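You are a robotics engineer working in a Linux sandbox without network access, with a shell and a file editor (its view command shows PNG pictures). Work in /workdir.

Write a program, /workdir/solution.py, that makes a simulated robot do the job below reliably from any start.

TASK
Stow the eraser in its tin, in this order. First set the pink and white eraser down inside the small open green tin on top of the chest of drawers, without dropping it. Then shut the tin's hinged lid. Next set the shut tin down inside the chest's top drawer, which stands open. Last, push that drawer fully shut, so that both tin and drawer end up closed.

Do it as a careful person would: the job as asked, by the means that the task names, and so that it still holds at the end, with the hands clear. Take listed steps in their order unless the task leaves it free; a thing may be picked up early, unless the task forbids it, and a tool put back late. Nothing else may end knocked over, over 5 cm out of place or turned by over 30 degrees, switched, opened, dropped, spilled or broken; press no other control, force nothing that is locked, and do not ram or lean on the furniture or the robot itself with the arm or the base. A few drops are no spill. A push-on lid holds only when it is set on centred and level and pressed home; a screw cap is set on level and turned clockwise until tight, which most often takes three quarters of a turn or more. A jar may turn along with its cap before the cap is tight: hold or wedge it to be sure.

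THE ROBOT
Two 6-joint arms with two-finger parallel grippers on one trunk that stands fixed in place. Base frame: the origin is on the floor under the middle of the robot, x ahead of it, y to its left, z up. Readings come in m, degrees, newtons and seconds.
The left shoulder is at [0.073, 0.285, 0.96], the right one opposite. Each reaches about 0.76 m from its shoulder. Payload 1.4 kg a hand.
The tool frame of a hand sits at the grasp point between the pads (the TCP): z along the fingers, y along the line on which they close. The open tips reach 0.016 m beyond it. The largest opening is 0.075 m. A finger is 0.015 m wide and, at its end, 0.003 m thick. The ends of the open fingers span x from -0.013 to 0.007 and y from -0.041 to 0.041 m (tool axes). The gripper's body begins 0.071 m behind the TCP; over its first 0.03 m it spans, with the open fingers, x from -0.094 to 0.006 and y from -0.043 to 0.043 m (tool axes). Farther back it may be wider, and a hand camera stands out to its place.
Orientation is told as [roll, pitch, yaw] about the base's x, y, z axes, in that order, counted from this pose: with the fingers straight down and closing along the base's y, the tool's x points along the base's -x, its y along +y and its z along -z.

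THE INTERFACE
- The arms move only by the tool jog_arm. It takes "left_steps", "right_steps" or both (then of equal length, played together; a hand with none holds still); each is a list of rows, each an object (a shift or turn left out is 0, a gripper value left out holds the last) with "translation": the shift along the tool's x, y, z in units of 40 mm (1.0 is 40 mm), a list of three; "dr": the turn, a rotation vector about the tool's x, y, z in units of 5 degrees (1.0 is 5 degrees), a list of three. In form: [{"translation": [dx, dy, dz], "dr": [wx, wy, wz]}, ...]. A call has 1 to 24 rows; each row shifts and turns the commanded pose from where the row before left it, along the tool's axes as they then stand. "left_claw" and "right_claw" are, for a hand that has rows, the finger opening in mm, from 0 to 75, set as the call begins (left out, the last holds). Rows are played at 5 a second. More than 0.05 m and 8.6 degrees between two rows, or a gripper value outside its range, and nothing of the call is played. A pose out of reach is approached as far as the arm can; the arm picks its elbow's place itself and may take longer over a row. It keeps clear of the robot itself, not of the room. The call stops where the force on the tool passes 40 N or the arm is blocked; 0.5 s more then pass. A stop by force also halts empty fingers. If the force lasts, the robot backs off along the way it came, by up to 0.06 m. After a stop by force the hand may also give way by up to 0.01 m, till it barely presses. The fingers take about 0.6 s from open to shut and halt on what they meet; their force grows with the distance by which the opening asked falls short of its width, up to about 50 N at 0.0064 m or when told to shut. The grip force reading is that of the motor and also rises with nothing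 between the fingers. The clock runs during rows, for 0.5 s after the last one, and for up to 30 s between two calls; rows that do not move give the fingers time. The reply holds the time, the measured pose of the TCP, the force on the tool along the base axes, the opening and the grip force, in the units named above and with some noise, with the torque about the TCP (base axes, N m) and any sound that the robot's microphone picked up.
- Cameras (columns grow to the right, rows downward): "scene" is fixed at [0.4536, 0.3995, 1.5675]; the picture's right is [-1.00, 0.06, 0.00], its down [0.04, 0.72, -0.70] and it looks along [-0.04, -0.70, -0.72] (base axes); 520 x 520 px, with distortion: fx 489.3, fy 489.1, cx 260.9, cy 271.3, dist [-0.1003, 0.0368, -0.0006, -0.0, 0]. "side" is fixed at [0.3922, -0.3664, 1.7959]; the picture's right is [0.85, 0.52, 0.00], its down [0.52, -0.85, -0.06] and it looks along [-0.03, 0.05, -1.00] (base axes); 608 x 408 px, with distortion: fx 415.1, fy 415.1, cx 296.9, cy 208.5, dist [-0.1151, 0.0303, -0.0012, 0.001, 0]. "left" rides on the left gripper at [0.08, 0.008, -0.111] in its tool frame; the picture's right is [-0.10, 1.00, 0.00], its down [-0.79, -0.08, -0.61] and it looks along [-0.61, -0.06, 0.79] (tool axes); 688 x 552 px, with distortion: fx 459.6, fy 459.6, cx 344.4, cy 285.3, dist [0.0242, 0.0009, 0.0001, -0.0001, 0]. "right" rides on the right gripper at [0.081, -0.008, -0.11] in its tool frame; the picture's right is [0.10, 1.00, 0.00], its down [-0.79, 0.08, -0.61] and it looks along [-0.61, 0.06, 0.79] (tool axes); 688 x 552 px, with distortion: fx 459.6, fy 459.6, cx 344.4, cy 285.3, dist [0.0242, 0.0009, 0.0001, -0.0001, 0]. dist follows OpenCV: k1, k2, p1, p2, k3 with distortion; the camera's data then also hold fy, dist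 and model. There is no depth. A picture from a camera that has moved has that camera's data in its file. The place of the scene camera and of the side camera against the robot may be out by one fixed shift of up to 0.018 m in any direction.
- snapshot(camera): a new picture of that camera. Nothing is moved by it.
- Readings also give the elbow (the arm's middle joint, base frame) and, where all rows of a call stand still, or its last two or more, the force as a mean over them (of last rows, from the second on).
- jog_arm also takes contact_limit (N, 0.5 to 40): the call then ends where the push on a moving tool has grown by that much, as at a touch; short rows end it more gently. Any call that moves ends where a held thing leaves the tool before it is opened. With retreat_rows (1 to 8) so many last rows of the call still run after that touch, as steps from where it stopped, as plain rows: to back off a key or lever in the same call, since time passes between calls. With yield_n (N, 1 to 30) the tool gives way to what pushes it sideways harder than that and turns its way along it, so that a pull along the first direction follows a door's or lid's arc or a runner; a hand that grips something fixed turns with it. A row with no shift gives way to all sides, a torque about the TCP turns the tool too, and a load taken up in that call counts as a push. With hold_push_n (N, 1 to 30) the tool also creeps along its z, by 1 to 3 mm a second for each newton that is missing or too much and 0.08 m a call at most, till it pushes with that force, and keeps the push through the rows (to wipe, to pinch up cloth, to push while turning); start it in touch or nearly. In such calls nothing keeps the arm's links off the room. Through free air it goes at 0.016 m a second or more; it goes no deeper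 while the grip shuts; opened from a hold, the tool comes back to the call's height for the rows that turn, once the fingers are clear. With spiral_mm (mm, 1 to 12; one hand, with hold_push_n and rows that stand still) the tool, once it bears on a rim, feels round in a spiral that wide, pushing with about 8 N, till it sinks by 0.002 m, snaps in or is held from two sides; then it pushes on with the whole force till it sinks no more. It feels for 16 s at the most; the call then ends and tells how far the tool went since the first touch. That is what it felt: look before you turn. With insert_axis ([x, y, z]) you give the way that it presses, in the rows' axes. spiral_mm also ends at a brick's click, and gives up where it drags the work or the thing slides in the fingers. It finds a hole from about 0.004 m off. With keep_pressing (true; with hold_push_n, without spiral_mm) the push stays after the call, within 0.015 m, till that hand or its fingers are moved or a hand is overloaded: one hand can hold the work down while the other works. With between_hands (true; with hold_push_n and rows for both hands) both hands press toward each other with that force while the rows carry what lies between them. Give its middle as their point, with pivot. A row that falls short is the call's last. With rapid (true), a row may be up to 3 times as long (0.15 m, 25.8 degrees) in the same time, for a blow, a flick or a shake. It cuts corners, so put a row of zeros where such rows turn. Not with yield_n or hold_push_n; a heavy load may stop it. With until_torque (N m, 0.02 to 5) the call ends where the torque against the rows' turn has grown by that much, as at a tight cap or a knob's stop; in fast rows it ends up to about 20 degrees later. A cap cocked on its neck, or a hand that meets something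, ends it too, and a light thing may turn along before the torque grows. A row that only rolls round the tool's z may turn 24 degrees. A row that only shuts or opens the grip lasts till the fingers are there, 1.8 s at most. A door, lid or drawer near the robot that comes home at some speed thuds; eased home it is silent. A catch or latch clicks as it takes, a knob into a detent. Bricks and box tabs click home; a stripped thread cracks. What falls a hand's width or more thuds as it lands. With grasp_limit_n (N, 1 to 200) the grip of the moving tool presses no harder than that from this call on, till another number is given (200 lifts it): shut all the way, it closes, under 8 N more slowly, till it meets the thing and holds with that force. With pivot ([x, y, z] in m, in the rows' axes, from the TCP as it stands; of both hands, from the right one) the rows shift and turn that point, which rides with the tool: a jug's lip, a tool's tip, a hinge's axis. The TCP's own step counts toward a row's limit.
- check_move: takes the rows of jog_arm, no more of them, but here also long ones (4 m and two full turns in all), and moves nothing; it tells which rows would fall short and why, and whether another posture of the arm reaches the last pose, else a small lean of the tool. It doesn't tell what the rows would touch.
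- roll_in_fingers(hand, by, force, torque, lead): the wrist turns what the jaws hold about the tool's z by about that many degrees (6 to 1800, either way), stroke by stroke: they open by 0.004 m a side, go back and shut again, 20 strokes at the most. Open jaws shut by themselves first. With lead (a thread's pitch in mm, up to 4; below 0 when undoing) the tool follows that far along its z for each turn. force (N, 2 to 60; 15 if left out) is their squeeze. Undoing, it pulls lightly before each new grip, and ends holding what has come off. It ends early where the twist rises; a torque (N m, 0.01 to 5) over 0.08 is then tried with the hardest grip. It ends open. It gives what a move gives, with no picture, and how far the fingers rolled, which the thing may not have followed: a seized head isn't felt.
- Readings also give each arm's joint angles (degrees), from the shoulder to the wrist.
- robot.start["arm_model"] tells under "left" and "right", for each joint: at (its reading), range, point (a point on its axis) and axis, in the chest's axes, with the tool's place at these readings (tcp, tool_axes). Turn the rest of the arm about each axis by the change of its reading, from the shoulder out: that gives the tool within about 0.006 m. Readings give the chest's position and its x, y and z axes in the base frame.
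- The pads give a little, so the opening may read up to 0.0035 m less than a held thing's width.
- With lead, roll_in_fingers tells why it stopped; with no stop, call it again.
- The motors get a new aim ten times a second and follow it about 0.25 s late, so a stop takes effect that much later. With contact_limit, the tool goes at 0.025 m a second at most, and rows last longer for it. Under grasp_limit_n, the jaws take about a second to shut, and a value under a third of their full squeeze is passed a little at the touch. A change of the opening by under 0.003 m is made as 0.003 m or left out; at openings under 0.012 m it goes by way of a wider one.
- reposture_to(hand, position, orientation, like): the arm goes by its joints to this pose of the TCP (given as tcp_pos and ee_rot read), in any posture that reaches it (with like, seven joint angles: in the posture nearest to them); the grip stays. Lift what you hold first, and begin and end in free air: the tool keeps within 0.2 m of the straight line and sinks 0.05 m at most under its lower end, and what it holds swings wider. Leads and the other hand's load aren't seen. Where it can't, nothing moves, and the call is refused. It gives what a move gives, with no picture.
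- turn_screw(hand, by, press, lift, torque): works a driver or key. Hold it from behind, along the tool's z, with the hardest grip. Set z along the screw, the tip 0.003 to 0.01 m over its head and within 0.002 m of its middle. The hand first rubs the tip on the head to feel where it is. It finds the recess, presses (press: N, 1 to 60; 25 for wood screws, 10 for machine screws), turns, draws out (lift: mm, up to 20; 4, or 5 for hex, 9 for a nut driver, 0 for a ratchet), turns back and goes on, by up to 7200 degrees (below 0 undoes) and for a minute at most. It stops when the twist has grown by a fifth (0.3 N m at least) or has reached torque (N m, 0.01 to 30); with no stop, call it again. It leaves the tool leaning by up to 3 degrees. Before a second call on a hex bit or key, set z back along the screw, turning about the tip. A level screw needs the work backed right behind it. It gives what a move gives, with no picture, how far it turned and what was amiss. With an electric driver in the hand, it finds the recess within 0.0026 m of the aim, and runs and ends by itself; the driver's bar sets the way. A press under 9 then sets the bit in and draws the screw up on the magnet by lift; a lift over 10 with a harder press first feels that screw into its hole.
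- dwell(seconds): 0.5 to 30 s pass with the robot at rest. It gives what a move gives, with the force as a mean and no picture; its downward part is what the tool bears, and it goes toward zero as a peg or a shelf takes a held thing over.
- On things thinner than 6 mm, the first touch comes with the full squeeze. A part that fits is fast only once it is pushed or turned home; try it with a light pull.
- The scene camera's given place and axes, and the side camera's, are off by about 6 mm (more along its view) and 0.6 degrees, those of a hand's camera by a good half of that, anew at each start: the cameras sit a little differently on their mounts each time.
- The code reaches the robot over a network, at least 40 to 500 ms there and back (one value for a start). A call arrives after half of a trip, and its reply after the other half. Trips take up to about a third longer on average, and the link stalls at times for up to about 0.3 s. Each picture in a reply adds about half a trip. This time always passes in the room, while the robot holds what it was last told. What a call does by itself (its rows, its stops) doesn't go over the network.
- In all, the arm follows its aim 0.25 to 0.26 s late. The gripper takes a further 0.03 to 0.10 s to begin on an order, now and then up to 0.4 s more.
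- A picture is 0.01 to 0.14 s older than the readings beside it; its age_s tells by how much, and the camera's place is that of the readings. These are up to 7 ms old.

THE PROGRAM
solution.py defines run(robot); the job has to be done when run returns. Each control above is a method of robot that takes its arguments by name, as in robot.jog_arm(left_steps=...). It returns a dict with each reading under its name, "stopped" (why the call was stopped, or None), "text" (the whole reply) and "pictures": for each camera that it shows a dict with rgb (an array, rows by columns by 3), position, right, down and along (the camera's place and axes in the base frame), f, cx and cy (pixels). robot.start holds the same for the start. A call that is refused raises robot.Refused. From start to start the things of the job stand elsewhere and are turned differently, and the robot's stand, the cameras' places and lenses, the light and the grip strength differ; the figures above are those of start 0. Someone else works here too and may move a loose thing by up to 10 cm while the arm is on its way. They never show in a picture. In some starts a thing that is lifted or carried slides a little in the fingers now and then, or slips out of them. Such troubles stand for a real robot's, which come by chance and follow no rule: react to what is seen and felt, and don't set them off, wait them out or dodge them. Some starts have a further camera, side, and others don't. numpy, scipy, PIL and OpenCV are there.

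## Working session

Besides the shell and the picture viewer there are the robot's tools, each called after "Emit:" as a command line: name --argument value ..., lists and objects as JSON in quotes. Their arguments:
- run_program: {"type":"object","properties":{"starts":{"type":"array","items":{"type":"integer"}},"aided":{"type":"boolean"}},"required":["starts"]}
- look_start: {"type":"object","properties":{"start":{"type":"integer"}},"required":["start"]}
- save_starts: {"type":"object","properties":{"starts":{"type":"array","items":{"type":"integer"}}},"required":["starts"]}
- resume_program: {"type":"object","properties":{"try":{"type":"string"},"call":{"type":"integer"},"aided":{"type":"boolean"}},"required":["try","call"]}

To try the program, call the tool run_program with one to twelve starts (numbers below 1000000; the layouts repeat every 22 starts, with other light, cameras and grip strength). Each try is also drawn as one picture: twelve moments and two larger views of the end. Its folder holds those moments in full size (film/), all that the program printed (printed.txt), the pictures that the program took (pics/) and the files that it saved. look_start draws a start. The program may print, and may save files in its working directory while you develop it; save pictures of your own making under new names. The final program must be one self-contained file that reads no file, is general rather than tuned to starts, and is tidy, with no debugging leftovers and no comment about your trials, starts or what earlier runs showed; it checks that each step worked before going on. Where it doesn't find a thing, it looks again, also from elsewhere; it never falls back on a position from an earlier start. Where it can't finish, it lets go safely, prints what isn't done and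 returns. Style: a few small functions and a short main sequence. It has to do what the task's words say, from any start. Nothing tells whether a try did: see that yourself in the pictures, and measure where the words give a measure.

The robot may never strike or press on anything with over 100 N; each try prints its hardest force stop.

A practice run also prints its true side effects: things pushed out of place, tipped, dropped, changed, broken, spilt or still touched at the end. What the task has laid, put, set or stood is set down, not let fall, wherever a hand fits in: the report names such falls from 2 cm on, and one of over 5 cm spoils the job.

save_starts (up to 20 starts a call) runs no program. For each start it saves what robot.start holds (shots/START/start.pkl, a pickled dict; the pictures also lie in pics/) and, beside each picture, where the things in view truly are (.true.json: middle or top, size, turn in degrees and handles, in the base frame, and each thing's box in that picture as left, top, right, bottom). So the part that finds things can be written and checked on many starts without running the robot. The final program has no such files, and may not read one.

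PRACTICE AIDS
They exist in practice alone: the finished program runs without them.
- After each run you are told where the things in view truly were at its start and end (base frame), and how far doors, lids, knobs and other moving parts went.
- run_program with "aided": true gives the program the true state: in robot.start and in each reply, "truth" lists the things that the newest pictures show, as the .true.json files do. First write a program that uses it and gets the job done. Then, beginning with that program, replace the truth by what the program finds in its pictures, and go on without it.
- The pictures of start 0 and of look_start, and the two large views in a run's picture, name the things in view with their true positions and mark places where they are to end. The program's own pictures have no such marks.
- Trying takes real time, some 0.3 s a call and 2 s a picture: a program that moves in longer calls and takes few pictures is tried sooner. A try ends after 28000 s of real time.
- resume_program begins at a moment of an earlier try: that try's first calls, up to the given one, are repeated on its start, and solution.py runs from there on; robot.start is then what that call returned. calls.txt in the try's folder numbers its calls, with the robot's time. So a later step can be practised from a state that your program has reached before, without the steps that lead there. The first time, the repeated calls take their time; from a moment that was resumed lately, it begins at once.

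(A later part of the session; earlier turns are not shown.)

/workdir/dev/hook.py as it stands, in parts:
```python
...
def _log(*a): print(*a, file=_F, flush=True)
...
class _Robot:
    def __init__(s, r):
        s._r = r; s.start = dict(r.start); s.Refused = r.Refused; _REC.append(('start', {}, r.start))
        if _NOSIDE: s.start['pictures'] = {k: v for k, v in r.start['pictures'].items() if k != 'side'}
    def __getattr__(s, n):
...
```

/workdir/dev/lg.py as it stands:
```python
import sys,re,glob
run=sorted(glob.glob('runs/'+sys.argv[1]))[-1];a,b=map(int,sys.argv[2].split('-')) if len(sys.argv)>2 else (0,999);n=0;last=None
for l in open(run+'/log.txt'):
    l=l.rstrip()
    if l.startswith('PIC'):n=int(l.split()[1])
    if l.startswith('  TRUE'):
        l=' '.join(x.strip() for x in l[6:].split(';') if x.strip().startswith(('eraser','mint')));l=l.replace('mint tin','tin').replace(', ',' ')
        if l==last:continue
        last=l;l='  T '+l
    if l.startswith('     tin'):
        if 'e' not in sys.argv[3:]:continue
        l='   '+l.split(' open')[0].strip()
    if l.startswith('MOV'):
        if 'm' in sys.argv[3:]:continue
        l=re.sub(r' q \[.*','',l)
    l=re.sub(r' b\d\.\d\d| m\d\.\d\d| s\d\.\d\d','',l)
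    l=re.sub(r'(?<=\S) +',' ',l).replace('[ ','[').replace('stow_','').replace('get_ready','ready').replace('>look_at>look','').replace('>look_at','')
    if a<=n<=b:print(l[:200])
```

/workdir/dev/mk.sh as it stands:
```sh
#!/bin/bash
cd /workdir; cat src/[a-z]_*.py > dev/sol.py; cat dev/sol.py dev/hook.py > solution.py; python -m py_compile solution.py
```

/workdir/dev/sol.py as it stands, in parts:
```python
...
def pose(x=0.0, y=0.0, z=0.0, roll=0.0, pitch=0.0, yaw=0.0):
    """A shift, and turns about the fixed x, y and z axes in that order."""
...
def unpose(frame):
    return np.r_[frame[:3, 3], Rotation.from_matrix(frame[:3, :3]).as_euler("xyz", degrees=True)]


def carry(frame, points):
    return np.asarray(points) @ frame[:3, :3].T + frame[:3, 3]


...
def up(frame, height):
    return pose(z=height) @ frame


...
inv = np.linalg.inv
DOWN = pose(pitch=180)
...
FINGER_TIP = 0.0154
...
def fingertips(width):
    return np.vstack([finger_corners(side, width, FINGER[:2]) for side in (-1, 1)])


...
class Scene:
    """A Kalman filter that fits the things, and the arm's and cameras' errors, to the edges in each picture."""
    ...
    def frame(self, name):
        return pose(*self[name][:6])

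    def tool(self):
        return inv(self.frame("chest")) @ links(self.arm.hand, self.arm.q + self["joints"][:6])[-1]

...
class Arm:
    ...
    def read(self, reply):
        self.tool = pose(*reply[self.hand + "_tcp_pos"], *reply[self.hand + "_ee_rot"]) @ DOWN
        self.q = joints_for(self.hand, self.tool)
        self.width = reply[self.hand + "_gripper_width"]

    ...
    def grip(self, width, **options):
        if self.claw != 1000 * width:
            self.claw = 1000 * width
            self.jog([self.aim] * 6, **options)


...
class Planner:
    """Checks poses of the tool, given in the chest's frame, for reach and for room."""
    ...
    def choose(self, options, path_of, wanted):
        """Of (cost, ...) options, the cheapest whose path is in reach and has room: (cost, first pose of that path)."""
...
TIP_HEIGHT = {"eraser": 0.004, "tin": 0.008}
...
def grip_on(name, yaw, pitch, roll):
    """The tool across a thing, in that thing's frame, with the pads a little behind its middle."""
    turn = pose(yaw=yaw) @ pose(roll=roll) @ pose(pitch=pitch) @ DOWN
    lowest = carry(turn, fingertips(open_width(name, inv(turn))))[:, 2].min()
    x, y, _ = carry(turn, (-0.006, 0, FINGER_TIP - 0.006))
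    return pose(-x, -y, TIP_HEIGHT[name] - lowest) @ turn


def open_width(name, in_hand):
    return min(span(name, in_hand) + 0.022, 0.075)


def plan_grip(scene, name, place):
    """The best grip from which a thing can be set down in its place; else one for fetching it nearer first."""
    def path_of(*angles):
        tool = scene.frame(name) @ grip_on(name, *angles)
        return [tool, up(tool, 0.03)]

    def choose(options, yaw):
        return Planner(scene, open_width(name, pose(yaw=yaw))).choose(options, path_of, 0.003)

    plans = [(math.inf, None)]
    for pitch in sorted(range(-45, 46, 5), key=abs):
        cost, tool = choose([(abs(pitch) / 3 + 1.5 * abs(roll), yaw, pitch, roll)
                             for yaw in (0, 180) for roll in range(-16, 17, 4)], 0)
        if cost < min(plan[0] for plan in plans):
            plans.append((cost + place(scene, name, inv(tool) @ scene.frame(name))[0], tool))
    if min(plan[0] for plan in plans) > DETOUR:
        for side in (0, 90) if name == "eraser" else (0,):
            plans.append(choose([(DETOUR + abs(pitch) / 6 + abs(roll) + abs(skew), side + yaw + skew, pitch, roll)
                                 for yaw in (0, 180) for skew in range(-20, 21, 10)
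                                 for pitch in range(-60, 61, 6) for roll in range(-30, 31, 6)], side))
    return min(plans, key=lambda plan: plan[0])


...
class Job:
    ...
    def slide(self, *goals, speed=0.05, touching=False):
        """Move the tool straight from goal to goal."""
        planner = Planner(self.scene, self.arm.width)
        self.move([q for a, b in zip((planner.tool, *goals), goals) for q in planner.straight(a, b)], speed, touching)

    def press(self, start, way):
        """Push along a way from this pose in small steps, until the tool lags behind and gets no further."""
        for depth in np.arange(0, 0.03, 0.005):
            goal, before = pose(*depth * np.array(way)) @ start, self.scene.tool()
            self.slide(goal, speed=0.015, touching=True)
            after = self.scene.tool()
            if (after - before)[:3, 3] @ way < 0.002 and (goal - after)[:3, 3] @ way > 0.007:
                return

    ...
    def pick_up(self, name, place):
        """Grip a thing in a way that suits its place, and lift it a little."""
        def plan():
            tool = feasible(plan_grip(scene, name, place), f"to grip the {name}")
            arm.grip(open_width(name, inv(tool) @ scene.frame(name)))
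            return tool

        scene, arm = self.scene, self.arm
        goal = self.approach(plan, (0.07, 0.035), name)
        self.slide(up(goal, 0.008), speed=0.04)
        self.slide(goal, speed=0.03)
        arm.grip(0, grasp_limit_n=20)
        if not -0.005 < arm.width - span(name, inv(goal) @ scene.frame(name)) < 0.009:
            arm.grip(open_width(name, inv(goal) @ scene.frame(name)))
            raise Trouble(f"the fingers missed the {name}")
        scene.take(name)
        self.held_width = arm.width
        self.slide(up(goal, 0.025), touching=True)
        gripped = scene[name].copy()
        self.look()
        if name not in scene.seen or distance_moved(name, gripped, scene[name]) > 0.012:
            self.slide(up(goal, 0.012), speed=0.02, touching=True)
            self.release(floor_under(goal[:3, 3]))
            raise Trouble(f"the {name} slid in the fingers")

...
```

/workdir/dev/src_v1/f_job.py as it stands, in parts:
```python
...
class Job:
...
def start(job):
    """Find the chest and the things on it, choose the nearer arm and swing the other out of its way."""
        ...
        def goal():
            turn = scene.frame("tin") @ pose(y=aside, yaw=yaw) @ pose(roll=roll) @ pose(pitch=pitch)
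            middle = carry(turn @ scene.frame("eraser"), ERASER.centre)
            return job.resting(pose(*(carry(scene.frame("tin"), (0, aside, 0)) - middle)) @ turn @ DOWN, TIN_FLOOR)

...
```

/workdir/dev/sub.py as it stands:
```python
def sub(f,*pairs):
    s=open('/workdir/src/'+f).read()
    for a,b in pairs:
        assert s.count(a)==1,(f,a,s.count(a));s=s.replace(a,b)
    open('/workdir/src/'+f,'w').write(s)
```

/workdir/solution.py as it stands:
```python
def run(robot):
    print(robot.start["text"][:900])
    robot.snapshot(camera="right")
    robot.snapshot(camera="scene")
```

Emit:
resume_program --try "023_start243" --call 40 --aided true

```text
start 243: the program ran to its end; ended at 83 s after 2 calls; force stops 0; side effects: none; picture: runs/025_start243/film.png
truly, at the start (base frame, m): eraser middle [0.622, -0.345, 0.806], turned -56.0 degrees; mint tin top [0.533, -0.24, 0.802], turned 176.0 degrees; mint tin lid middle [0.524, -0.275, 0.849], turned to 105.0 degrees (shut 0.0, open 105.0); mint tin middle [0.533, -0.24, 0.813], turned 166.0 degrees; top chest drawer inside top [0.537, -0.03, 0.653], turned -90.0 degrees; top chest drawer middle [0.477, -0.03, 0.679], slid to 0.17 (shut 0.0, open 0.343); face towel middle [0.66, 0.04, 0.803], its own corners [[0.801, 0.188, 0.803], [0.524, 0.182, 0.806], [0.523, -0.101, 0.803], [0.804, -0.091, 0.803]], 100% lying open; hairbrush middle [0.538, 0.16, 0.673], turned -90.0 degrees; wash bowl middle [0.575, 0.285, 0.83], turned 180.0 degrees
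truly, at the end (base frame, m): eraser middle [0.69, -0.351, 0.806], turned -58.0 degrees; mint tin top [0.533, -0.24, 0.802], turned 176.0 degrees; mint tin lid middle [0.524, -0.275, 0.849], turned to 105.0 degrees (shut 0.0, open 105.0); mint tin middle [0.533, -0.24, 0.813], turned 166.0 degrees; top chest drawer inside top [0.537, -0.03, 0.653], turned -90.0 degrees; top chest drawer middle [0.477, -0.03, 0.679], slid to 0.17 (shut 0.0, open 0.343); mug middle [0.83, -0.32, 0.847], turned -150.0 degrees; stapler middle [0.83, -0.15, 0.816], turned -170.0 degrees; wash bowl middle [0.575, 0.285, 0.83], turned 180.0 degrees; stapler arm middle [0.829, -0.151, 0.841], turned to -0.0 degrees (shut 0.0, open 9.0); hairbrush middle [0.538, 0.16, 0.673], turned -90.0 degrees; face towel middle [0.66, 0.04, 0.803], its own corners [[0.801, 0.188, 0.803], [0.524, 0.182, 0.806], [0.523, -0.101, 0.803], [0.804, -0.091, 0.803]], 100% lying open; paint box middle [0.81, 0.25, 0.808], turned -90.0 degrees
truly, parts that move: mint tin lid turns from 0 (shut) to 105 (open) degrees: 105 at the start, 105 to 105 on the way, 105 at the end; top chest drawer slides from 0 (shut) to 343 (open) mm: 170 at the start, 170 to 170 on the way, 170 at the end; stapler arm turns from 0 (shut) to 9 (open) degrees: -0 at the start, -0 to -0 on the way, -0 at the end; second chest drawer slides from 0 (shut) to 343 (open) mm: 0 at the start, 0 to 0 on the way, 0 at the end
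clock: 81.7
left_tcp_pos: [0.3908, 0.3025, 0.9839]
left_ee_rot: [0.8, -0.2, 0.0]
left_ft_force: [0.1, 0.1, 0.4]
left_mean force: [0.98, 0.04, 0.02]
left_torque: [-0.02, -0.03, 0.0]
left_gripper_width: 0.075
left_grip_force: 0.1
left_joint angles: [0.0, 22.9, 0.0, 76.1, 80.9, 90.8, 0.0]
left_elbow: [0.1831, 0.2999, 1.2031]
right_tcp_pos: [0.6747, -0.3526, 0.8335]
right_ee_rot: [13.8, -34.7, -57.8]
right_ft_force: [-3.2, -0.1, -0.2]
right_mean force: [-0.9, -0.09, -0.78]
right_torque: [-0.03, 0.02, -0.03]
right_gripper_width: 0.0
right_grip_force: 1.5
right_joint angles: [-2.8, 65.6, 0.0, 41.8, 40.0, 108.5, 45.3]
right_elbow: [0.3201, -0.3119, 1.069]
right joints allow a turn about the tool's z of: [70.0, -40.0]
chest position: [-0.0002, 0.0, 0.9602]
chest axes: [[1.0, 0.0, 0.0], [0.0, 1.0, 0.0], [0.0, 0.0, 1.0]]
```

Emit:
resume_program --try "023_start243" --call 41 --aided true

```text
start 243: the program ran to its end; ended at 85 s after 2 calls; force stops 0; side effects: none; picture: runs/026_start243/film.png
truly, at the start (base frame, m): eraser middle [0.622, -0.345, 0.806], turned -56.0 degrees; mint tin top [0.533, -0.24, 0.802], turned 176.0 degrees; mint tin lid middle [0.524, -0.275, 0.849], turned to 105.0 degrees (shut 0.0, open 105.0); mint tin middle [0.533, -0.24, 0.813], turned 166.0 degrees; top chest drawer inside top [0.537, -0.03, 0.653], turned -90.0 degrees; top chest drawer middle [0.477, -0.03, 0.679], slid to 0.17 (shut 0.0, open 0.343); face towel middle [0.66, 0.04, 0.803], its own corners [[0.801, 0.188, 0.803], [0.524, 0.182, 0.806], [0.523, -0.101, 0.803], [0.804, -0.091, 0.803]], 100% lying open; hairbrush middle [0.538, 0.16, 0.673], turned -90.0 degrees; wash bowl middle [0.575, 0.285, 0.83], turned 180.0 degrees
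truly, at the end (base frame, m): eraser middle [0.69, -0.351, 0.806], turned -58.0 degrees; mint tin top [0.533, -0.24, 0.802], turned 176.0 degrees; mint tin lid middle [0.524, -0.275, 0.849], turned to 105.0 degrees (shut 0.0, open 105.0); mint tin middle [0.533, -0.24, 0.813], turned 166.0 degrees; top chest drawer inside top [0.537, -0.03, 0.653], turned -90.0 degrees; top chest drawer middle [0.477, -0.03, 0.679], slid to 0.17 (shut 0.0, open 0.343); mug middle [0.83, -0.32, 0.847], turned -150.0 degrees; stapler middle [0.83, -0.15, 0.816], turned -170.0 degrees; wash bowl middle [0.575, 0.285, 0.83], turned 180.0 degrees; stapler arm middle [0.829, -0.151, 0.841], turned to -0.0 degrees (shut 0.0, open 9.0); hairbrush middle [0.538, 0.16, 0.673], turned -90.0 degrees; face towel middle [0.66, 0.04, 0.803], its own corners [[0.801, 0.188, 0.803], [0.524, 0.182, 0.806], [0.523, -0.101, 0.803], [0.804, -0.091, 0.803]], 100% lying open; paint box middle [0.81, 0.25, 0.808], turned -90.0 degrees
truly, parts that move: mint tin lid turns from 0 (shut) to 105 (open) degrees: 105 at the start, 105 to 105 on the way, 105 at the end; top chest drawer slides from 0 (shut) to 343 (open) mm: 170 at the start, 170 to 170 on the way, 170 at the end; stapler arm turns from 0 (shut) to 9 (open) degrees: -0 at the start, -0 to -0 on the way, -0 at the end; second chest drawer slides from 0 (shut) to 343 (open) mm: 0 at the start, 0 to 0 on the way, 0 at the end
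clock: 84.2
left_tcp_pos: [0.3908, 0.3024, 0.9839]
left_ee_rot: [0.8, -0.2, 0.0]
left_ft_force: [0.0, 0.1, 0.3]
left_mean force: [0.9, 0.07, -0.02]
left_torque: [-0.02, -0.03, 0.0]
left_gripper_width: 0.075
left_grip_force: 0.1
left_joint angles: [0.0, 22.9, 0.0, 76.1, 80.9, 90.8, 0.0]
left_elbow: [0.1831, 0.2999, 1.2031]
right_tcp_pos: [0.6752, -0.3522, 0.8342]
right_ee_rot: [13.9, -34.8, -57.8]
right_ft_force: [-3.3, -0.1, -0.2]
right_mean force: [-3.71, -0.01, -0.65]
right_torque: [0.01, 0.01, -0.03]
right_gripper_width: 0.046
right_grip_force: 0.0
right_joint angles: [-2.7, 65.6, 0.0, 41.7, 39.9, 108.5, 45.3]
right_elbow: [0.3201, -0.3119, 1.069]
right joints allow a turn about the tool's z of: [70.0, -40.0]
chest position: [-0.0002, 0.0, 0.9602]
chest axes: [[1.0, 0.0, 0.0], [0.0, 1.0, 0.0], [0.0, 0.0, 1.0]]
```

Emit:
resume_program --try "023_start240" --call 54 --aided true

```text
start 240: the program ran to its end; ended at 101 s after 2 calls; force stops 0; side effects: none; picture: runs/027_start240/film.png
truly, at the start (base frame, m): eraser middle [0.346, -0.651, 0.806], turned -96.0 degrees; mint tin top [0.486, -0.568, 0.802], turned 59.0 degrees; mint tin lid middle [0.459, -0.544, 0.849], turned to 105.0 degrees (shut 0.0, open 105.0); mint tin middle [0.486, -0.568, 0.813], turned 49.0 degrees; top chest drawer inside top [0.571, -0.401, 0.653], turned -135.0 degrees; top chest drawer middle [0.528, -0.359, 0.679], slid to 0.17 (shut 0.0, open 0.343)
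truly, at the end (base frame, m): eraser middle [0.487, -0.569, 0.81], turned -131.0 degrees; mint tin top [0.487, -0.569, 0.802], turned 59.0 degrees; mint tin lid middle [0.46, -0.545, 0.849], turned to 105.0 degrees (shut 0.0, open 105.0); mint tin middle [0.487, -0.569, 0.813], turned 49.0 degrees; top chest drawer inside top [0.571, -0.401, 0.653], turned -135.0 degrees; top chest drawer middle [0.528, -0.359, 0.679], slid to 0.17 (shut 0.0, open 0.343); face towel middle [0.707, -0.438, 0.803], its own corners [[0.912, -0.433, 0.803], [0.711, -0.241, 0.806], [0.51, -0.441, 0.803], [0.716, -0.633, 0.803]], 100% lying open; stapler middle [0.693, -0.693, 0.816], turned 145.0 degrees; stapler arm middle [0.692, -0.692, 0.841], turned to -0.0 degrees (shut 0.0, open 9.0); mug middle [0.573, -0.813, 0.847], turned 165.0 degrees; hairbrush middle [0.706, -0.267, 0.673], turned -135.0 degrees
truly, parts that move: mint tin lid turns from 0 (shut) to 105 (open) degrees: 105 at the start, 105 to 105 on the way, 105 at the end; top chest drawer slides from 0 (shut) to 343 (open) mm: 170 at the start, 170 to 170 on the way, 170 at the end; stapler arm turns from 0 (shut) to 9 (open) degrees: -0 at the start, -0 to -0 on the way, -0 at the end; second chest drawer slides from 0 (shut) to 343 (open) mm: 0 at the start, 0 to 0 on the way, 0 at the end
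clock: 99.9
left_tcp_pos: [0.4175, 0.3005, 0.9836]
left_ee_rot: [-0.3, -0.1, 0.1]
left_ft_force: [1.0, 0.6, 0.3]
left_torque: [0.05, 0.02, 0.0]
left_gripper_width: 0.0749
left_grip_force: 0.0
left_joint angles: [-0.2, 29.9, 0.0, 65.9, 84.2, 89.7, -0.1]
left_elbow: [0.2118, 0.3, 1.1889]
right_tcp_pos: [0.432, -0.5358, 0.9192]
right_ee_rot: [7.6, -0.4, -132.2]
right_ft_force: [6.0, -3.3, 1.3]
right_torque: [0.01, 0.07, 0.01]
right_gripper_width: 0.0
right_grip_force: 30.4
right_joint angles: [-37.7, 30.2, 0.0, 80.5, 61.7, 90.9, 94.3]
right_elbow: [0.1811, -0.3939, 1.188]
right joints allow a turn about the tool's z of: [20.0, -220.0]
chest position: [0.0001, 0.0001, 0.9601]
chest axes: [[1.0, 0.0, 0.0], [0.0, 1.0, 0.0], [0.0, 0.0, 1.0]]
```

```bash
cd /workdir; ls runs/025_start243/pics | tail -6 | tr '\n' ' '; python - <<'EOF'
import cv2,glob,numpy as np
ims=[]
for r in ('025','026'):
    f=sorted(glob.glob(f'runs/{r}_start243/pics/*right.png'))[-1]
    im=cv2.imread(f); ims.append(cv2.resize(np.clip(im*1.5,0,255).astype(np.uint8)[110:330,220:480],None,fx=2,fy=2))
cv2.imwrite('dev/m0.png',np.hstack(ims))
EOF
```

```text
055_right.json 055_right.png 056_scene.json 056_scene.png 
```

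View /workdir/dev/m0.png

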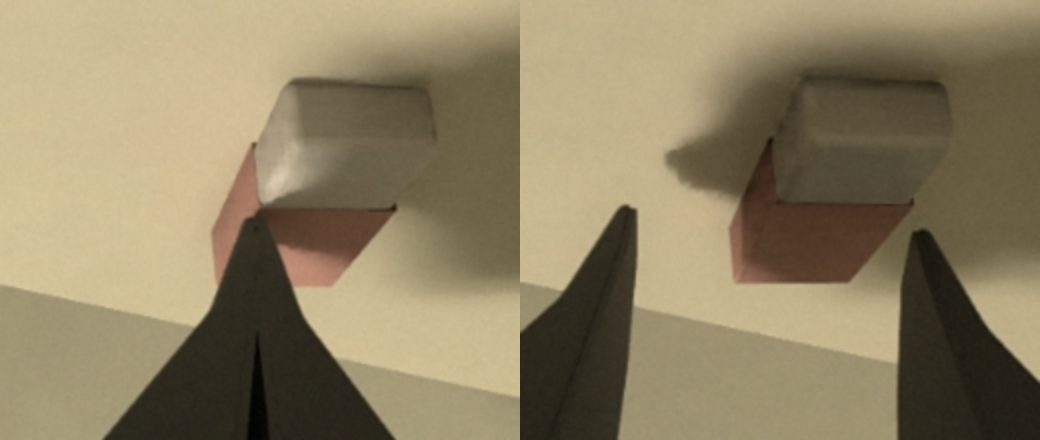

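```bash
cd /workdir; cat > /tmp/ed.py <<'EOF'
import sys; sys.path.insert(0,'/workdir/dev')
from sub import sub
sub('f_plans.py',
 ('''    """The tool across a thing, in that thing's frame, with the pads a little behind its middle."""
    turn = pose(yaw=yaw) @ pose(roll=roll) @ pose(pitch=pitch) @ DOWN
    lowest = carry(turn, fingertips(open_width(name, inv(turn))))[:, 2].min()
    x, y, _ = carry(turn, (-0.006, 0, FINGER_TIP - 0.006))
    return pose(-x, -y, TIP_HEIGHT[name] - lowest) @ turn
''','''    """The tool across a thing, in that thing's frame: the pads a little behind its middle, and lower if rolled."""
    turn = pose(yaw=yaw) @ pose(roll=roll) @ pose(pitch=pitch) @ DOWN
    width = open_width(name, inv(turn))
    height = max(TIP_HEIGHT[name] - 0.4 * width * abs(turn[2, 1]), 0)
    x, y, _ = carry(turn, (-0.006, 0, FINGER_TIP - 0.006))
    return pose(-x, -y, height - carry(turn, fingertips(width))[:, 2].min()) @ turn
'''),
 ('''        for side in (0, 90) if name == "eraser" else (0,):
''','''        for side, most in ((0, 18), (90, 6)) if name == "eraser" else ((0, 24),):
'''),
 ('''for roll in range(-30, 31, 6)], side))''','''for roll in range(-most, most + 1, 6)], side))'''))
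sub('g_job.py',
 ('''    def press(self, start, way):
''','''    def settle(self, goal):
        """Slide to a pose, and again while the joints' friction keeps the hand off it."""
        for _ in range(4):
            self.slide(goal, speed=0.03)
            if math.dist(self.scene.tool()[:3, 3], goal[:3, 3]) < 0.0035:
                return

    def press(self, start, way):
'''),
 ('''        self.slide(goal, speed=0.03)
        arm.grip(0, grasp''','''        self.settle(goal)
        arm.grip(0, grasp'''))
s=open('/workdir/dev/hook.py').read()
s=s.replace("        if _NOSIDE: s.start","        if 'right' not in s.start.get('pictures', {}) or 'scene' not in s.start['pictures']:\n            s.start['pictures'] = {c: r.snapshot(camera=c)['pictures'][c] for c in ('scene', 'left', 'right')}\n        if _NOSIDE: s.start")
open('/workdir/dev/hook.py','w').write(s)
EOF
python /tmp/ed.py; export OMP_NUM_THREADS=1 OPENBLAS_NUM_THREADS=1; bash dev/mk.sh; awk 'length>120' dev/sol.py
(python dev/mock.py '[1,7,8,10,12,0,2,16,19,4]' eraser 1 > /tmp/m1.txt 2>&1 &  python dev/mock.py '[1,7,8,10,12,0,2,16,19,4]' eraser 2 > /tmp/m2.txt 2>&1; wait); cat /tmp/m1.txt /tmp/m2.txt | sed 's/v\[[^]]*\]//g; s/push \[[^]]*\]//' | cut -c1-260
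```

```text
1 eraser [  4. -21.] 8s 85s L17   e[ 19. -33. -11.] >[  4. -21.   0. -20.  -0.] t[   0.   -0. -180.] >[ -6. -10. -15.   0.  -0.]  
7 eraser [  3. -20.] 6s 87s L17   e[  0. -42. 110.] >[  3. -20.   0. -12.  -5.] t[-0. -0. -0.] >[ -6. -10. -15.  -0.   0.]  
8 eraser [  5. -11.] 11s 87s L17   e[  0. -30.   0.] >[  5. -11.   0.  -4.   0.] t[  -0.   -5. -180.] >[ -6. -10. -15.   0.  -0.]  
10 eraser [  6. -17.] 10s 80s L17   e[  4. -15. 179.] >[  6. -17.  -0.  -0.   0.] t[  0. -10.  -0.] >[ -6. -10. -15.  -0.   0.]  
12 eraser [ 11. -14.] 8s 93s L17   e[ 0.  0. -0.] >[ 11. -14.   0.   4.  -0.] t[0. 0. 0.] >[ -6. -10. -15.   0.  -0.]  
0 eraser [ 20. -19.] 7s 82s L17   e[  -0.   -5. -180.] >[ 20. -19.   0.  -4.   0.] t[ 0. -5. -0.] >[ -6. -10. -15.  -0.  -0.]  
2 eraser [ 15. -21.] 9s 80s L17   e[ -0. -45. 180.] >[ 15. -21.   0.  -4.  -0.] t[-0.  0. -0.] >[ -6. -10. -15.   0.   0.]  
16 eraser [ 14. -16.] 6s 83s L17   e[ -0. -15.  -0.] >[ 14. -16.   0.  -4.  -0.] t[-0. -0.  0.] >[ -6. -10. -15.   0.   0.]  
19 eraser [  8. -18.] 16s 88s L17   e[  0.  -0. 180.] >[  8. -18.   0.   4.  -0.] t[  0.  -0. 180.] >[ -6. -10. -15.  -0.  -0.]  
4 eraser [ 17. -11.] 9s 87s L17   e[ -0. -15.   0.] >[ 17. -11.   0.   4.  -0.] t[ -0. -15.  -0.] >[ -6. -10. -15.   0.   0.]  
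1 eraser [  4. -21.] 9s 85s L17   e[  0. -45.  -0.] >[  4. -21.   0.  -4.  -0.] t[ -0.   0. 180.] >[ -6. -10. -15.   0.   0.]  
7 eraser [  3. -20.] 10s 82s L17   e[  -6.  -45. -176.] >[  3. -20.   0.  -8.  -0.] t[ 0. -0.  0.] >[ -6. -10. -15.  -0.  -0.]  
8 eraser [  4. -11.] 13s 87s L17   e[  4. -25.  -2.] >[  4. -11.   0.  -8.   0.] t[ -0.  -5. 180.] >[ -6. -10. -15.   0.  -0.]  
10 eraser [  6. -17.] 7s 79s L17   e[  -0.  -10. -180.] >[  6. -17.   0.  -4.   0.] t[  0. -10.   0.] >[ -6. -10. -15.  -0.   0.]  
12 eraser [ 11. -14.] 6s 88s L17   e[ -0. -42. -90.] >[ 11. -14.   0.   4.  -0.] t[ 0.  0. -0.] >[ -6. -10. -15.  -0.  -0.]  
0 eraser [ 20. -19.] 9s 82s L17   e[  0. -15. 180.] >[ 20. -19.   0.  -4.   0.] t[ 0. -5. -0.] >[ -6. -10. -15.  -0.  -0.]  
2 eraser [ 15. -21.] 6s 78s L17   e[   0.    0. -180.] >[ 15. -21.   0.  -4.   0.] t[-0.  0. -0.] >[ -6. -10. -15.   0.   0.]  
16 eraser [ 14. -16.] 8s 84s L17   e[ -0. -45.  -0.] >[ 14. -16.   0.   4.   0.] t[ 0. -0. -0.] >[ -6. -10. -15.   0.   0.]  
19 eraser [  8. -18.] 15s 83s L17   e[-0. -0.  0.] >[  8. -18.   0.   4.  -0.] t[   0.    0. -180.] >[ -6. -10. -15.   0.  -0.]  
4 eraser [ 17. -11.] 8s 86s L17   e[ -0. -15.  -0.] >[ 17. -11.   0.   4.   0.] t[ -0. -15.  -0.] >[ -6. -10. -15.   0.   0.]  
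```

Emit:
resume_program --try "023_start243" --call 30 --aided true

```text
start 243: the program ran to its end; ended at 248 s after 82 calls; force stops 0; side effects: none; picture: runs/028_start243/film.png
truly, at the start (base frame, m): eraser middle [0.622, -0.345, 0.806], turned -56.0 degrees; mint tin top [0.533, -0.24, 0.802], turned 176.0 degrees; mint tin lid middle [0.524, -0.275, 0.849], turned to 105.0 degrees (shut 0.0, open 105.0); mint tin middle [0.533, -0.24, 0.813], turned 166.0 degrees; top chest drawer inside top [0.537, -0.03, 0.653], turned -90.0 degrees; top chest drawer middle [0.477, -0.03, 0.679], slid to 0.17 (shut 0.0, open 0.343); face towel middle [0.66, 0.04, 0.803], its own corners [[0.801, 0.188, 0.803], [0.524, 0.182, 0.806], [0.523, -0.101, 0.803], [0.804, -0.091, 0.803]], 100% lying open; hairbrush middle [0.538, 0.16, 0.673], turned -90.0 degrees; wash bowl middle [0.575, 0.285, 0.83], turned 180.0 degrees
truly, at the end (base frame, m): eraser middle [0.594, -0.129, 0.663], turned -88.0 degrees; mint tin lid middle [0.595, -0.126, 0.683], turned to -0.0 degrees (shut 0.0, open 105.0); mint tin middle [0.595, -0.126, 0.666], turned 90.0 degrees; top chest drawer middle [0.647, -0.03, 0.679], slid to -0.0 (shut 0.0, open 0.343); face towel middle [0.66, 0.04, 0.803], its own corners [[0.801, 0.188, 0.803], [0.524, 0.182, 0.806], [0.523, -0.101, 0.803], [0.804, -0.091, 0.803]], 100% lying open; wash bowl middle [0.575, 0.285, 0.83], turned 180.0 degrees; hairbrush middle [0.709, 0.16, 0.673], turned -90.0 degrees; second chest drawer middle [0.647, -0.03, 0.515], slid to 0.0 (shut 0.0, open 0.343); stapler middle [0.83, -0.15, 0.816], turned -170.0 degrees; stapler arm middle [0.829, -0.151, 0.841], turned to -0.0 degrees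 (shut 0.0, open 9.0); paint box middle [0.81, 0.25, 0.808], turned -90.0 degrees
truly, parts that move: mint tin lid turns from 0 (shut) to 105 (open) degrees: 105 at the start, -0 to 105 on the way, -0 at the end; top chest drawer slides from 0 (shut) to 343 (open) mm: 170 at the start, 0 to 170 on the way, -0 at the end; stapler arm turns from 0 (shut) to 9 (open) degrees: -0 at the start, -0 to -0 on the way, -0 at the end; second chest drawer slides from 0 (shut) to 343 (open) mm: 0 at the start, 0 to 0 on the way, 0 at the end; third chest drawer slides from 0 (shut) to 343 (open) mm: 0 at the start, 0 to 0 on the way, 0 at the end
Done: the eraser is in the shut tin, and the tin in the shut drawer.
```

```bash
cd /workdir; python dev/lg.py 028_start243 0-99 e | awk '/eraser>pick_up/{p=1} /GRIP shut_lid/{exit} p' | cut -c1-170; cat dev/fault.py | head -40
```

```text
MOV eraser>pick_up t100 ok at [183.7 -323.5 93.9] [11.8 -35.7 -55.5] err [2.4 -0.5 3.7] F [-9.4 -0.1 -0.9] w 46.0
PIC 10 right eraser>pick_up>look 0.4s seen ce steady ce 3 e84/87 c47/47
   tin [44.7 -211.7 0.0|0.0 0.0 166.0|104.9] er [188.6 -330.6 0.0|0.0 0.0 -49.2|0.0]
MOV eraser>pick_up t103 ok at [179.1 -324.4 51.3] [9.2 -34.4 -54.8] err [-2.3 -1.2 -4.2] F [-17.3 0.3 -0.8] w 46.0
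PIC 11 right eraser>pick_up>look 0.2s seen ce steady ce 1 e80/82 c31/32
   tin [44.6 -211.8 0.0|0.0 0.0 166.0|104.9] er [188.6 -330.7 0.0|0.0 0.0 -49.2|0.0]
MOV eraser>pick_up t106 ok at [182.6 -323.1 31.5] [9.8 -34.7 -55.1] err [1.2 0.2 3.1] F [5.6 -1.3 1.9] w 46.0
MOV eraser>pick_up>settle t108 ok at [182.7 -323.2 19.5] [9.9 -34.6 -54.9] err [1.3 0. -0.9] F [-0.1 -0.3 2.8] w 46.0
GRIP eraser>pick_up 0.0 w 22.7
MOV eraser>pick_up t114 ok at [179.5 -322.1 39.5] [9.2 -34.2 -54.2] err [-1.8 1.2 -6. ] F [-3. 0.1 -1.3] w 22.7
  T eraser: [0.675 -0.358 0.826] yaw -50.0 tilt 1 tin lid: 105.0 tin: [0.533 -0.24 0.813] yaw 166.0 tilt 0
PIC 12 right eraser>pick_up>look 0.3s seen ce steady ce 1 e35/35 c24/24
   tin [44.6 -211.8 0.0|0.0 0.0 166.0|104.9] er [-3.7 -0.1 -21.3|-8.6 34.8 0.0|0.0]
MOV eraser>set_down t119 ok at [36.6 -206.6 91.1] [-8.9 -34. -8.9] err [0.2 0.5 -3.7] F [5.1 0.8 0.6] w 22.7
  T eraser: [0.534 -0.241 0.879] yaw -15.0 tilt 16 tin lid: 105.0 tin: [0.533 -0.24 0.813] yaw 166.0 tilt 0
PIC 13 right eraser>set_down>look 0.9s seen cet steady cet 4 t145/153 e30/32 c51/51
   tin [44.7 -211.8 0.0|0.0 0.0 166.0|104.9] er [-3.7 -0.1 -21.3|-8.6 34.8 0.0|0.0]
MOV eraser>set_down t122 ok at [38.6 -206.2 69. ] [-8.7 -35. -8.8] err [2.1 0.9 4.4] F [-0.7 0.4 2. ] w 22.7
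  T eraser: [0.537 -0.24 0.857] yaw -15.0 tilt 15 tin lid: 105.0 tin: [0.533 -0.24 0.813] yaw 166.0 tilt 0
PIC 14 right eraser>set_down>look 0.9s seen cet steady cet 4 t150/165 e35/35 c48/48
   tin [44.7 -211.8 0.0|0.0 0.0 166.1|104.9] er [-3.7 -0.1 -21.3|-8.4 34.8 0.0|0.0]
MOV eraser>set_down t126 ok at [36. -207. 50.6] [-9.3 -34.4 -8.6] err [-0.4 0.1 0.9] F [-0.9 0.1 1.3] w 22.7
MOV eraser>set_down t129 ok at [38.3 -206.4 25.5] [-9.2 -34.7 -8.7] err [1.8 0.7 2.8] F [0. -0.1 2.2] w 22.7
GRIP eraser>set_down>release 26.5 w 26.7
MOV eraser>set_down t133 ok at [35.2 -206.5 54.7] [-9.9 -33.9 -8.1] err [-1.3 0.6 -5.2] F [0.8 0.1 -2.1] w 26.7
MOV eraser>set_down>rise t134 ok at [35.8 -206.4 70.3] [-10. -34.1 -8.2] err [0.7 0.1 0.3] F [-0.2 -0.1 -2.1] w 26.7
  T eraser: [0.536 -0.24 0.81] yaw -14.0 tilt 0 tin lid: 105.0 tin: [0.534 -0.238 0.813] yaw 165.0 tilt 0
PIC 15 right eraser>set_down>look 0.7s seen cet steady cet 16 e76/76 t159/183 c47/47
   tin [44.7 -211.7 0.0|0.0 0.0 166.0|105.0] er [47.5 -213.8 3.4|0.0 0.0 -13.6|0.0]
GRIP eraser 46.0 w 45.7


# ======== DEV FAULTS: lose the load once per thing, at a random moment of the carry
_RNG = np.random.default_rng()
_PLAN = {'eraser': (1, _RNG.uniform(.7, .88)), 'tin': (int(_RNG.choice([0, 0, 1])), _RNG.uniform(.3, .7))}
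if _PLAN['tin'][0] == 0: _PLAN['tin'] = (0, _RNG.uniform(.5, 1))
_COUNT = {'eraser': 0, 'tin': 0}
_jog = Arm.jog
def _fjog(self, rows, **o):
    S = _J[0].scene; n = S.held
    if n and self.claw == 0:
        _COUNT[n] += 1
        if _COUNT[n] - 1 == _PLAN[n][0]:
            k = max(1, int(len(rows) * _PLAN[n][1])); _jog(self, rows[:k], **o); _log('FAULT', n, _PLAN[n], S.tool()[:3, 3] * 1e3)
            self.claw = min(75, self.width * 1e3 + 10); _jog(self, [self.aim] * 2); self.claw = 0; _jog(self, [self.aim] * 3); self.aim = self.tool
            return 'stopped: the held thing left the tool'
    return _jog(self, rows, **o)
Arm.jog = _fjogException ignored on flushing sys.stdout:
BrokenPipeError: [Errno 32] Broken pipe
```

```bash
cd /workdir; cat > dev/force.py <<'EOF'


# ======== DEV: force an awkward first grip on the eraser
_RNG = np.random.default_rng()
_F_ROLL, _F_SKEW, _F_PITCH = int(_RNG.choice([12, 16, 18, 18])), int(_RNG.choice([0, 10, 20])), int(_RNG.choice([-30, -42, -48]))
_pg = plan_grip; _took = [0]
_tk = Scene.take
def _take(self, n): _took[0] += 1; _tk(self, n)
Scene.take = _take
def plan_grip(scene, name, place):
    if name != 'eraser' or _took[0]: return _pg(scene, name, place)
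    def path_of(*a):
        t = scene.frame(name) @ grip_on(name, *a); return [t, up(t, .03)]
    o = [(abs(abs(p) + _F_PITCH) + .1 * (r < 0) + .2 * (k < 0) + .4 * (y > 0), y + k, p, r) for y in (0, 180) for k in (-_F_SKEW, _F_SKEW) for r in (-_F_ROLL, _F_ROLL) for p in range(-48, 49, 6)]
    pl = Planner(scene, .046).choose(o, path_of, 0.0)
    if pl[1] is None: return _pg(scene, name, place)
    _log('FORCED', unpose(inv(scene.frame(name)) @ pl[1] @ DOWN)[3:], _F_ROLL, _F_SKEW, _F_PITCH)
    return pl
EOF
bash dev/mk.sh; cat dev/force.py >> solution.py
```

```text
(no output)
```

Emit:
run_program --starts '[45,51,56,46,60,63]' --aided true

```text
start 45: the program ran to its end; ended at 238 s after 122 calls; force stops 0; side effects: none; picture: runs/029_start45/film.png
truly, at the start (base frame, m): eraser middle [0.622, -0.345, 0.806], turned -56.0 degrees; mint tin top [0.533, -0.24, 0.802], turned 176.0 degrees; mint tin lid middle [0.524, -0.275, 0.849], turned to 105.0 degrees (shut 0.0, open 105.0); mint tin middle [0.533, -0.24, 0.813], turned 166.0 degrees; top chest drawer inside top [0.537, -0.03, 0.653], turned -90.0 degrees; top chest drawer middle [0.477, -0.03, 0.679], slid to 0.17 (shut 0.0, open 0.343); face towel middle [0.66, 0.04, 0.803], its own corners [[0.801, 0.188, 0.803], [0.524, 0.182, 0.806], [0.523, -0.101, 0.803], [0.804, -0.091, 0.803]], 100% lying open; hairbrush middle [0.538, 0.16, 0.673], turned -90.0 degrees; wash bowl middle [0.575, 0.285, 0.83], turned 180.0 degrees
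truly, at the end (base frame, m): eraser middle [0.594, -0.131, 0.663], turned 100.0 degrees; mint tin top [0.596, -0.133, 0.654], turned -80.0 degrees; mint tin lid middle [0.596, -0.133, 0.683], turned to -0.0 degrees (shut 0.0, open 105.0); mint tin middle [0.596, -0.133, 0.666], turned -90.0 degrees; top chest drawer middle [0.647, -0.03, 0.679], slid to -0.0 (shut 0.0, open 0.343); face towel middle [0.66, 0.04, 0.803], its own corners [[0.801, 0.188, 0.803], [0.524, 0.182, 0.806], [0.523, -0.101, 0.803], [0.804, -0.091, 0.803]], 100% lying open; wash bowl middle [0.575, 0.285, 0.83], turned 180.0 degrees; hairbrush middle [0.709, 0.16, 0.673], turned -90.0 degrees; stapler middle [0.83, -0.15, 0.816], turned -170.0 degrees; second chest drawer middle [0.647, -0.03, 0.515], slid to 0.0 (shut 0.0, open 0.343); stapler arm middle [0.829, -0.151, 0.841], turned to -0.0 degrees (shut 0.0, open 9.0); paint box middle [0.81, 0.25, 0.808], turned -90.0 degrees
truly, parts that move: mint tin lid turns from 0 (shut) to 105 (open) degrees: 105 at the start, -0 to 105 on the way, -0 at the end; top chest drawer slides from 0 (shut) to 343 (open) mm: 170 at the start, 0 to 170 on the way, -0 at the end; stapler arm turns from 0 (shut) to 9 (open) degrees: -0 at the start, -0 to -0 on the way, -0 at the end; second chest drawer slides from 0 (shut) to 343 (open) mm: 0 at the start, 0 to 0 on the way, 0 at the end
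Done: the eraser is in the shut tin, and the tin in the shut drawer.

start 51: the program ran to its end; ended at 182 s after 96 calls; force stops 0; side effects: none; picture: runs/029_start51/film.png
truly, at the start (base frame, m): eraser middle [0.621, -0.328, 0.806], turned -126.0 degrees; mint tin top [0.517, -0.232, 0.802], turned 7.0 degrees; mint tin lid middle [0.519, -0.196, 0.849], turned to 105.0 degrees (shut 0.0, open 105.0); mint tin middle [0.517, -0.232, 0.813], turned -3.0 degrees; top chest drawer inside top [0.537, -0.03, 0.653], turned -90.0 degrees; top chest drawer middle [0.477, -0.03, 0.679], slid to 0.17 (shut 0.0, open 0.343); wash bowl middle [0.575, 0.285, 0.83], turned 180.0 degrees; face towel middle [0.66, 0.04, 0.803], its own corners [[0.801, 0.188, 0.803], [0.524, 0.182, 0.806], [0.523, -0.101, 0.803], [0.804, -0.091, 0.803]], 100% lying open; hairbrush middle [0.538, 0.16, 0.673], turned -90.0 degrees
truly, at the end (base frame, m): eraser middle [0.595, -0.132, 0.663], turned -88.0 degrees; mint tin top [0.596, -0.131, 0.654], turned 100.0 degrees; mint tin lid middle [0.596, -0.131, 0.683], turned to -0.0 degrees (shut 0.0, open 105.0); mint tin middle [0.596, -0.131, 0.666], turned 90.0 degrees; top chest drawer middle [0.647, -0.03, 0.679], slid to -0.0 (shut 0.0, open 0.343); face towel middle [0.66, 0.04, 0.803], its own corners [[0.801, 0.188, 0.803], [0.524, 0.182, 0.806], [0.523, -0.101, 0.803], [0.804, -0.091, 0.803]], 100% lying open; wash bowl middle [0.575, 0.285, 0.83], turned 180.0 degrees; hairbrush middle [0.709, 0.16, 0.673], turned -90.0 degrees; second chest drawer middle [0.647, -0.03, 0.515], slid to 0.0 (shut 0.0, open 0.343); stapler middle [0.83, -0.15, 0.816], turned -170.0 degrees; stapler arm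 middle [0.829, -0.151, 0.841], turned to -0.0 degrees (shut 0.0, open 9.0); sponge middle [0.791, 0.447, 1.066]
truly, parts that move: mint tin lid turns from 0 (shut) to 105 (open) degrees: 105 at the start, -0 to 105 on the way, -0 at the end; top chest drawer slides from 0 (shut) to 343 (open) mm: 170 at the start, 0 to 170 on the way, -0 at the end; stapler arm turns from 0 (shut) to 9 (open) degrees: -0 at the start, -0 to -0 on the way, -0 at the end; second chest drawer slides from 0 (shut) to 343 (open) mm: 0 at the start, 0 to 0 on the way, 0 at the end
Done: the eraser is in the shut tin, and the tin in the shut drawer.

start 56: the program ran to its end; ended at 197 s after 89 calls; force stops 0; side effects: none; picture: runs/029_start56/film.png
truly, at the start (base frame, m): eraser middle [0.547, -0.576, 0.806], turned 68.0 degrees; mint tin top [0.515, -0.475, 0.802], turned -68.0 degrees; mint tin lid middle [0.55, -0.468, 0.849], turned to 105.0 degrees (shut 0.0, open 105.0); mint tin middle [0.515, -0.475, 0.813], turned -78.0 degrees; top chest drawer inside top [0.571, -0.33, 0.653], turned -135.0 degrees; top chest drawer middle [0.528, -0.288, 0.679], slid to 0.17 (shut 0.0, open 0.343)
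truly, at the end (base frame, m): eraser middle [0.573, -0.407, 0.663], turned -131.0 degrees; mint tin top [0.574, -0.407, 0.654], turned 56.0 degrees; mint tin lid middle [0.574, -0.407, 0.683], turned to -0.0 degrees (shut 0.0, open 105.0); mint tin middle [0.574, -0.407, 0.666], turned 46.0 degrees; top chest drawer middle [0.649, -0.408, 0.679], slid to -0.0 (shut 0.0, open 0.343); face towel middle [0.707, -0.367, 0.803], its own corners [[0.912, -0.362, 0.803], [0.711, -0.171, 0.806], [0.51, -0.371, 0.803], [0.716, -0.562, 0.803]], 100% lying open; wash bowl middle [0.82, -0.134, 0.83], turned 135.0 degrees; hairbrush middle [0.827, -0.318, 0.673], turned -135.0 degrees; stapler middle [0.693, -0.622, 0.816], turned 145.0 degrees; second chest drawer middle [0.648, -0.408, 0.515], slid to 0.0 (shut 0.0, open 0.343); stapler arm middle [0.692, -0.621, 0.841], turned to -0.0 degrees (shut 0.0, open 9.0); paint box middle [0.961, -0.325, 0.808], turned -135.0 degrees
truly, parts that move: mint tin lid turns from 0 (shut) to 105 (open) degrees: 105 at the start, -0 to 105 on the way, -0 at the end; top chest drawer slides from 0 (shut) to 343 (open) mm: 170 at the start, 0 to 170 on the way, -0 at the end; stapler arm turns from 0 (shut) to 9 (open) degrees: -0 at the start, -0 to -0 on the way, -0 at the end; second chest drawer slides from 0 (shut) to 343 (open) mm: 0 at the start, 0 to 0 on the way, 0 at the end; third chest drawer slides from 0 (shut) to 343 (open) mm: 0 at the start, 0 to 0 on the way, 0 at the end
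Done: the eraser is in the shut tin, and the tin in the shut drawer.

start 46: the program ran to its end; ended at 188 s after 83 calls; force stops 0; side effects: none; picture: runs/029_start46/film.png
truly, at the start (base frame, m): eraser middle [0.368, -0.706, 0.806], turned 171.0 degrees; mint tin top [0.429, -0.55, 0.802], turned -9.0 degrees; mint tin lid middle [0.44, -0.516, 0.849], turned to 105.0 degrees (shut 0.0, open 105.0); mint tin middle [0.429, -0.55, 0.813], turned -19.0 degrees; top chest drawer inside top [0.5, -0.33, 0.653], turned -135.0 degrees; top chest drawer middle [0.458, -0.288, 0.679], slid to 0.17 (shut 0.0, open 0.343); mug middle [0.502, -0.742, 0.847], turned 165.0 degrees
truly, at the end (base frame, m): eraser middle [0.437, -0.478, 0.663], turned 44.0 degrees; mint tin lid middle [0.436, -0.477, 0.683], turned to -0.0 degrees (shut 0.0, open 105.0); mint tin middle [0.436, -0.477, 0.666], turned -134.0 degrees; top chest drawer middle [0.578, -0.408, 0.679], slid to -0.0 (shut 0.0, open 0.343); face towel middle [0.636, -0.367, 0.803], its own corners [[0.841, -0.362, 0.803], [0.64, -0.171, 0.806], [0.44, -0.371, 0.803], [0.646, -0.562, 0.803]], 100% lying open; wash bowl middle [0.75, -0.134, 0.83], turned 135.0 degrees; hairbrush middle [0.756, -0.318, 0.673], turned -135.0 degrees; stapler middle [0.622, -0.622, 0.816], turned 145.0 degrees; second chest drawer middle [0.577, -0.408, 0.515], slid to 0.0 (shut 0.0, open 0.343); stapler arm middle [0.621, -0.621, 0.841], turned to -0.0 degrees (shut 0.0, open 9.0)
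truly, parts that move: mint tin lid turns from 0 (shut) to 105 (open) degrees: 105 at the start, -0 to 105 on the way, -0 at the end; top chest drawer slides from 0 (shut) to 343 (open) mm: 170 at the start, 0 to 170 on the way, -0 at the end; stapler arm turns from 0 (shut) to 9 (open) degrees: -0 at the start, -0 to -0 on the way, -0 at the end; second chest drawer slides from 0 (shut) to 343 (open) mm: 0 at the start, 0 to 0 on the way, 0 at the end; third chest drawer slides from 0 (shut) to 343 (open) mm: 0 at the start, 0 to 0 on the way, 0 at the end
Done: the eraser is in the shut tin, and the tin in the shut drawer.

start 60: the program ran to its end; ended at 206 s after 89 calls; force stops 0; side effects: none; picture: runs/029_start60/film.png
truly, at the start (base frame, m): eraser middle [0.438, -0.57, 0.806], turned -35.0 degrees; mint tin top [0.451, -0.431, 0.802], turned 74.0 degrees; mint tin lid middle [0.419, -0.416, 0.849], turned to 105.0 degrees (shut 0.0, open 105.0); mint tin middle [0.451, -0.431, 0.813], turned 64.0 degrees; top chest drawer inside top [0.5, -0.26, 0.653], turned -135.0 degrees; top chest drawer middle [0.458, -0.217, 0.679], slid to 0.17 (shut 0.0, open 0.343); mug middle [0.502, -0.672, 0.847], turned 165.0 degrees
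truly, at the end (base frame, m): eraser middle [0.47, -0.369, 0.663], turned 50.0 degrees; mint tin lid middle [0.471, -0.371, 0.683], turned to -0.0 degrees (shut 0.0, open 105.0); mint tin middle [0.471, -0.371, 0.666], turned 46.0 degrees; top chest drawer middle [0.578, -0.337, 0.679], slid to -0.0 (shut 0.0, open 0.343); face towel middle [0.636, -0.296, 0.803], its own corners [[0.841, -0.292, 0.803], [0.64, -0.1, 0.806], [0.44, -0.3, 0.803], [0.646, -0.491, 0.803]], 100% lying open; wash bowl middle [0.75, -0.064, 0.83], turned 135.0 degrees; hairbrush middle [0.756, -0.247, 0.673], turned -135.0 degrees; second chest drawer middle [0.577, -0.337, 0.515], slid to 0.0 (shut 0.0, open 0.343); stapler middle [0.622, -0.552, 0.816], turned 145.0 degrees; stapler arm middle [0.621, -0.551, 0.841], turned to -0.0 degrees (shut 0.0, open 9.0)
truly, parts that move: mint tin lid turns from 0 (shut) to 105 (open) degrees: 105 at the start, -0 to 105 on the way, -0 at the end; top chest drawer slides from 0 (shut) to 343 (open) mm: 170 at the start, 0 to 170 on the way, -0 at the end; stapler arm turns from 0 (shut) to 9 (open) degrees: -0 at the start, -0 to -0 on the way, -0 at the end; second chest drawer slides from 0 (shut) to 343 (open) mm: 0 at the start, 0 to 0 on the way, 0 at the end; third chest drawer slides from 0 (shut) to 343 (open) mm: 0 at the start, 0 to 0 on the way, 0 at the end
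Done: the eraser is in the shut tin, and the tin in the shut drawer.

start 63: the program ran to its end; ended at 180 s after 86 calls; force stops 0; side effects: none; picture: runs/029_start63/film.png
truly, at the start (base frame, m): eraser middle [0.423, -0.593, 0.806], turned 20.0 degrees; mint tin top [0.395, -0.414, 0.802], turned -103.0 degrees; mint tin lid middle [0.429, -0.427, 0.849], turned to 105.0 degrees (shut 0.0, open 105.0); mint tin middle [0.395, -0.414, 0.813], turned -113.0 degrees; top chest drawer inside top [0.5, -0.26, 0.653], turned -135.0 degrees; top chest drawer middle [0.458, -0.217, 0.679], slid to 0.17 (shut 0.0, open 0.343); mug middle [0.502, -0.672, 0.847], turned 165.0 degrees; stapler arm middle [0.621, -0.551, 0.841], turned to -0.0 degrees (shut 0.0, open 9.0); stapler middle [0.622, -0.552, 0.816], turned 145.0 degrees; face towel middle [0.636, -0.296, 0.803], its own corners [[0.841, -0.292, 0.803], [0.64, -0.1, 0.806], [0.44, -0.3, 0.803], [0.646, -0.491, 0.803]], 100% lying open
truly, at the end (base frame, m): eraser middle [0.472, -0.369, 0.663], turned 48.0 degrees; mint tin top [0.469, -0.372, 0.654], turned -125.0 degrees; mint tin lid middle [0.469, -0.372, 0.683], turned to -0.0 degrees (shut 0.0, open 105.0); mint tin middle [0.469, -0.372, 0.666], turned -135.0 degrees; top chest drawer middle [0.578, -0.337, 0.679], slid to -0.0 (shut 0.0, open 0.343); face towel middle [0.636, -0.296, 0.803], its own corners [[0.841, -0.292, 0.803], [0.64, -0.1, 0.806], [0.44, -0.3, 0.803], [0.646, -0.491, 0.803]], 100% lying open; wash bowl middle [0.75, -0.064, 0.83], turned 135.0 degrees; hairbrush middle [0.756, -0.247, 0.673], turned -135.0 degrees; second chest drawer middle [0.577, -0.337, 0.515], slid to 0.0 (shut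 0.0, open 0.343); stapler middle [0.622, -0.552, 0.816], turned 145.0 degrees; stapler arm middle [0.621, -0.551, 0.841], turned to -0.0 degrees (shut 0.0, open 9.0)
truly, parts that move: mint tin lid turns from 0 (shut) to 105 (open) degrees: 105 at the start, -0 to 105 on the way, -0 at the end; top chest drawer slides from 0 (shut) to 343 (open) mm: 170 at the start, 0 to 170 on the way, -0 at the end; stapler arm turns from 0 (shut) to 9 (open) degrees: -0 at the start, -0 to -0 on the way, -0 at the end; second chest drawer slides from 0 (shut) to 343 (open) mm: 0 at the start, 0 to 0 on the way, 0 at the end
Done: the eraser is in the shut tin, and the tin in the shut drawer.
```

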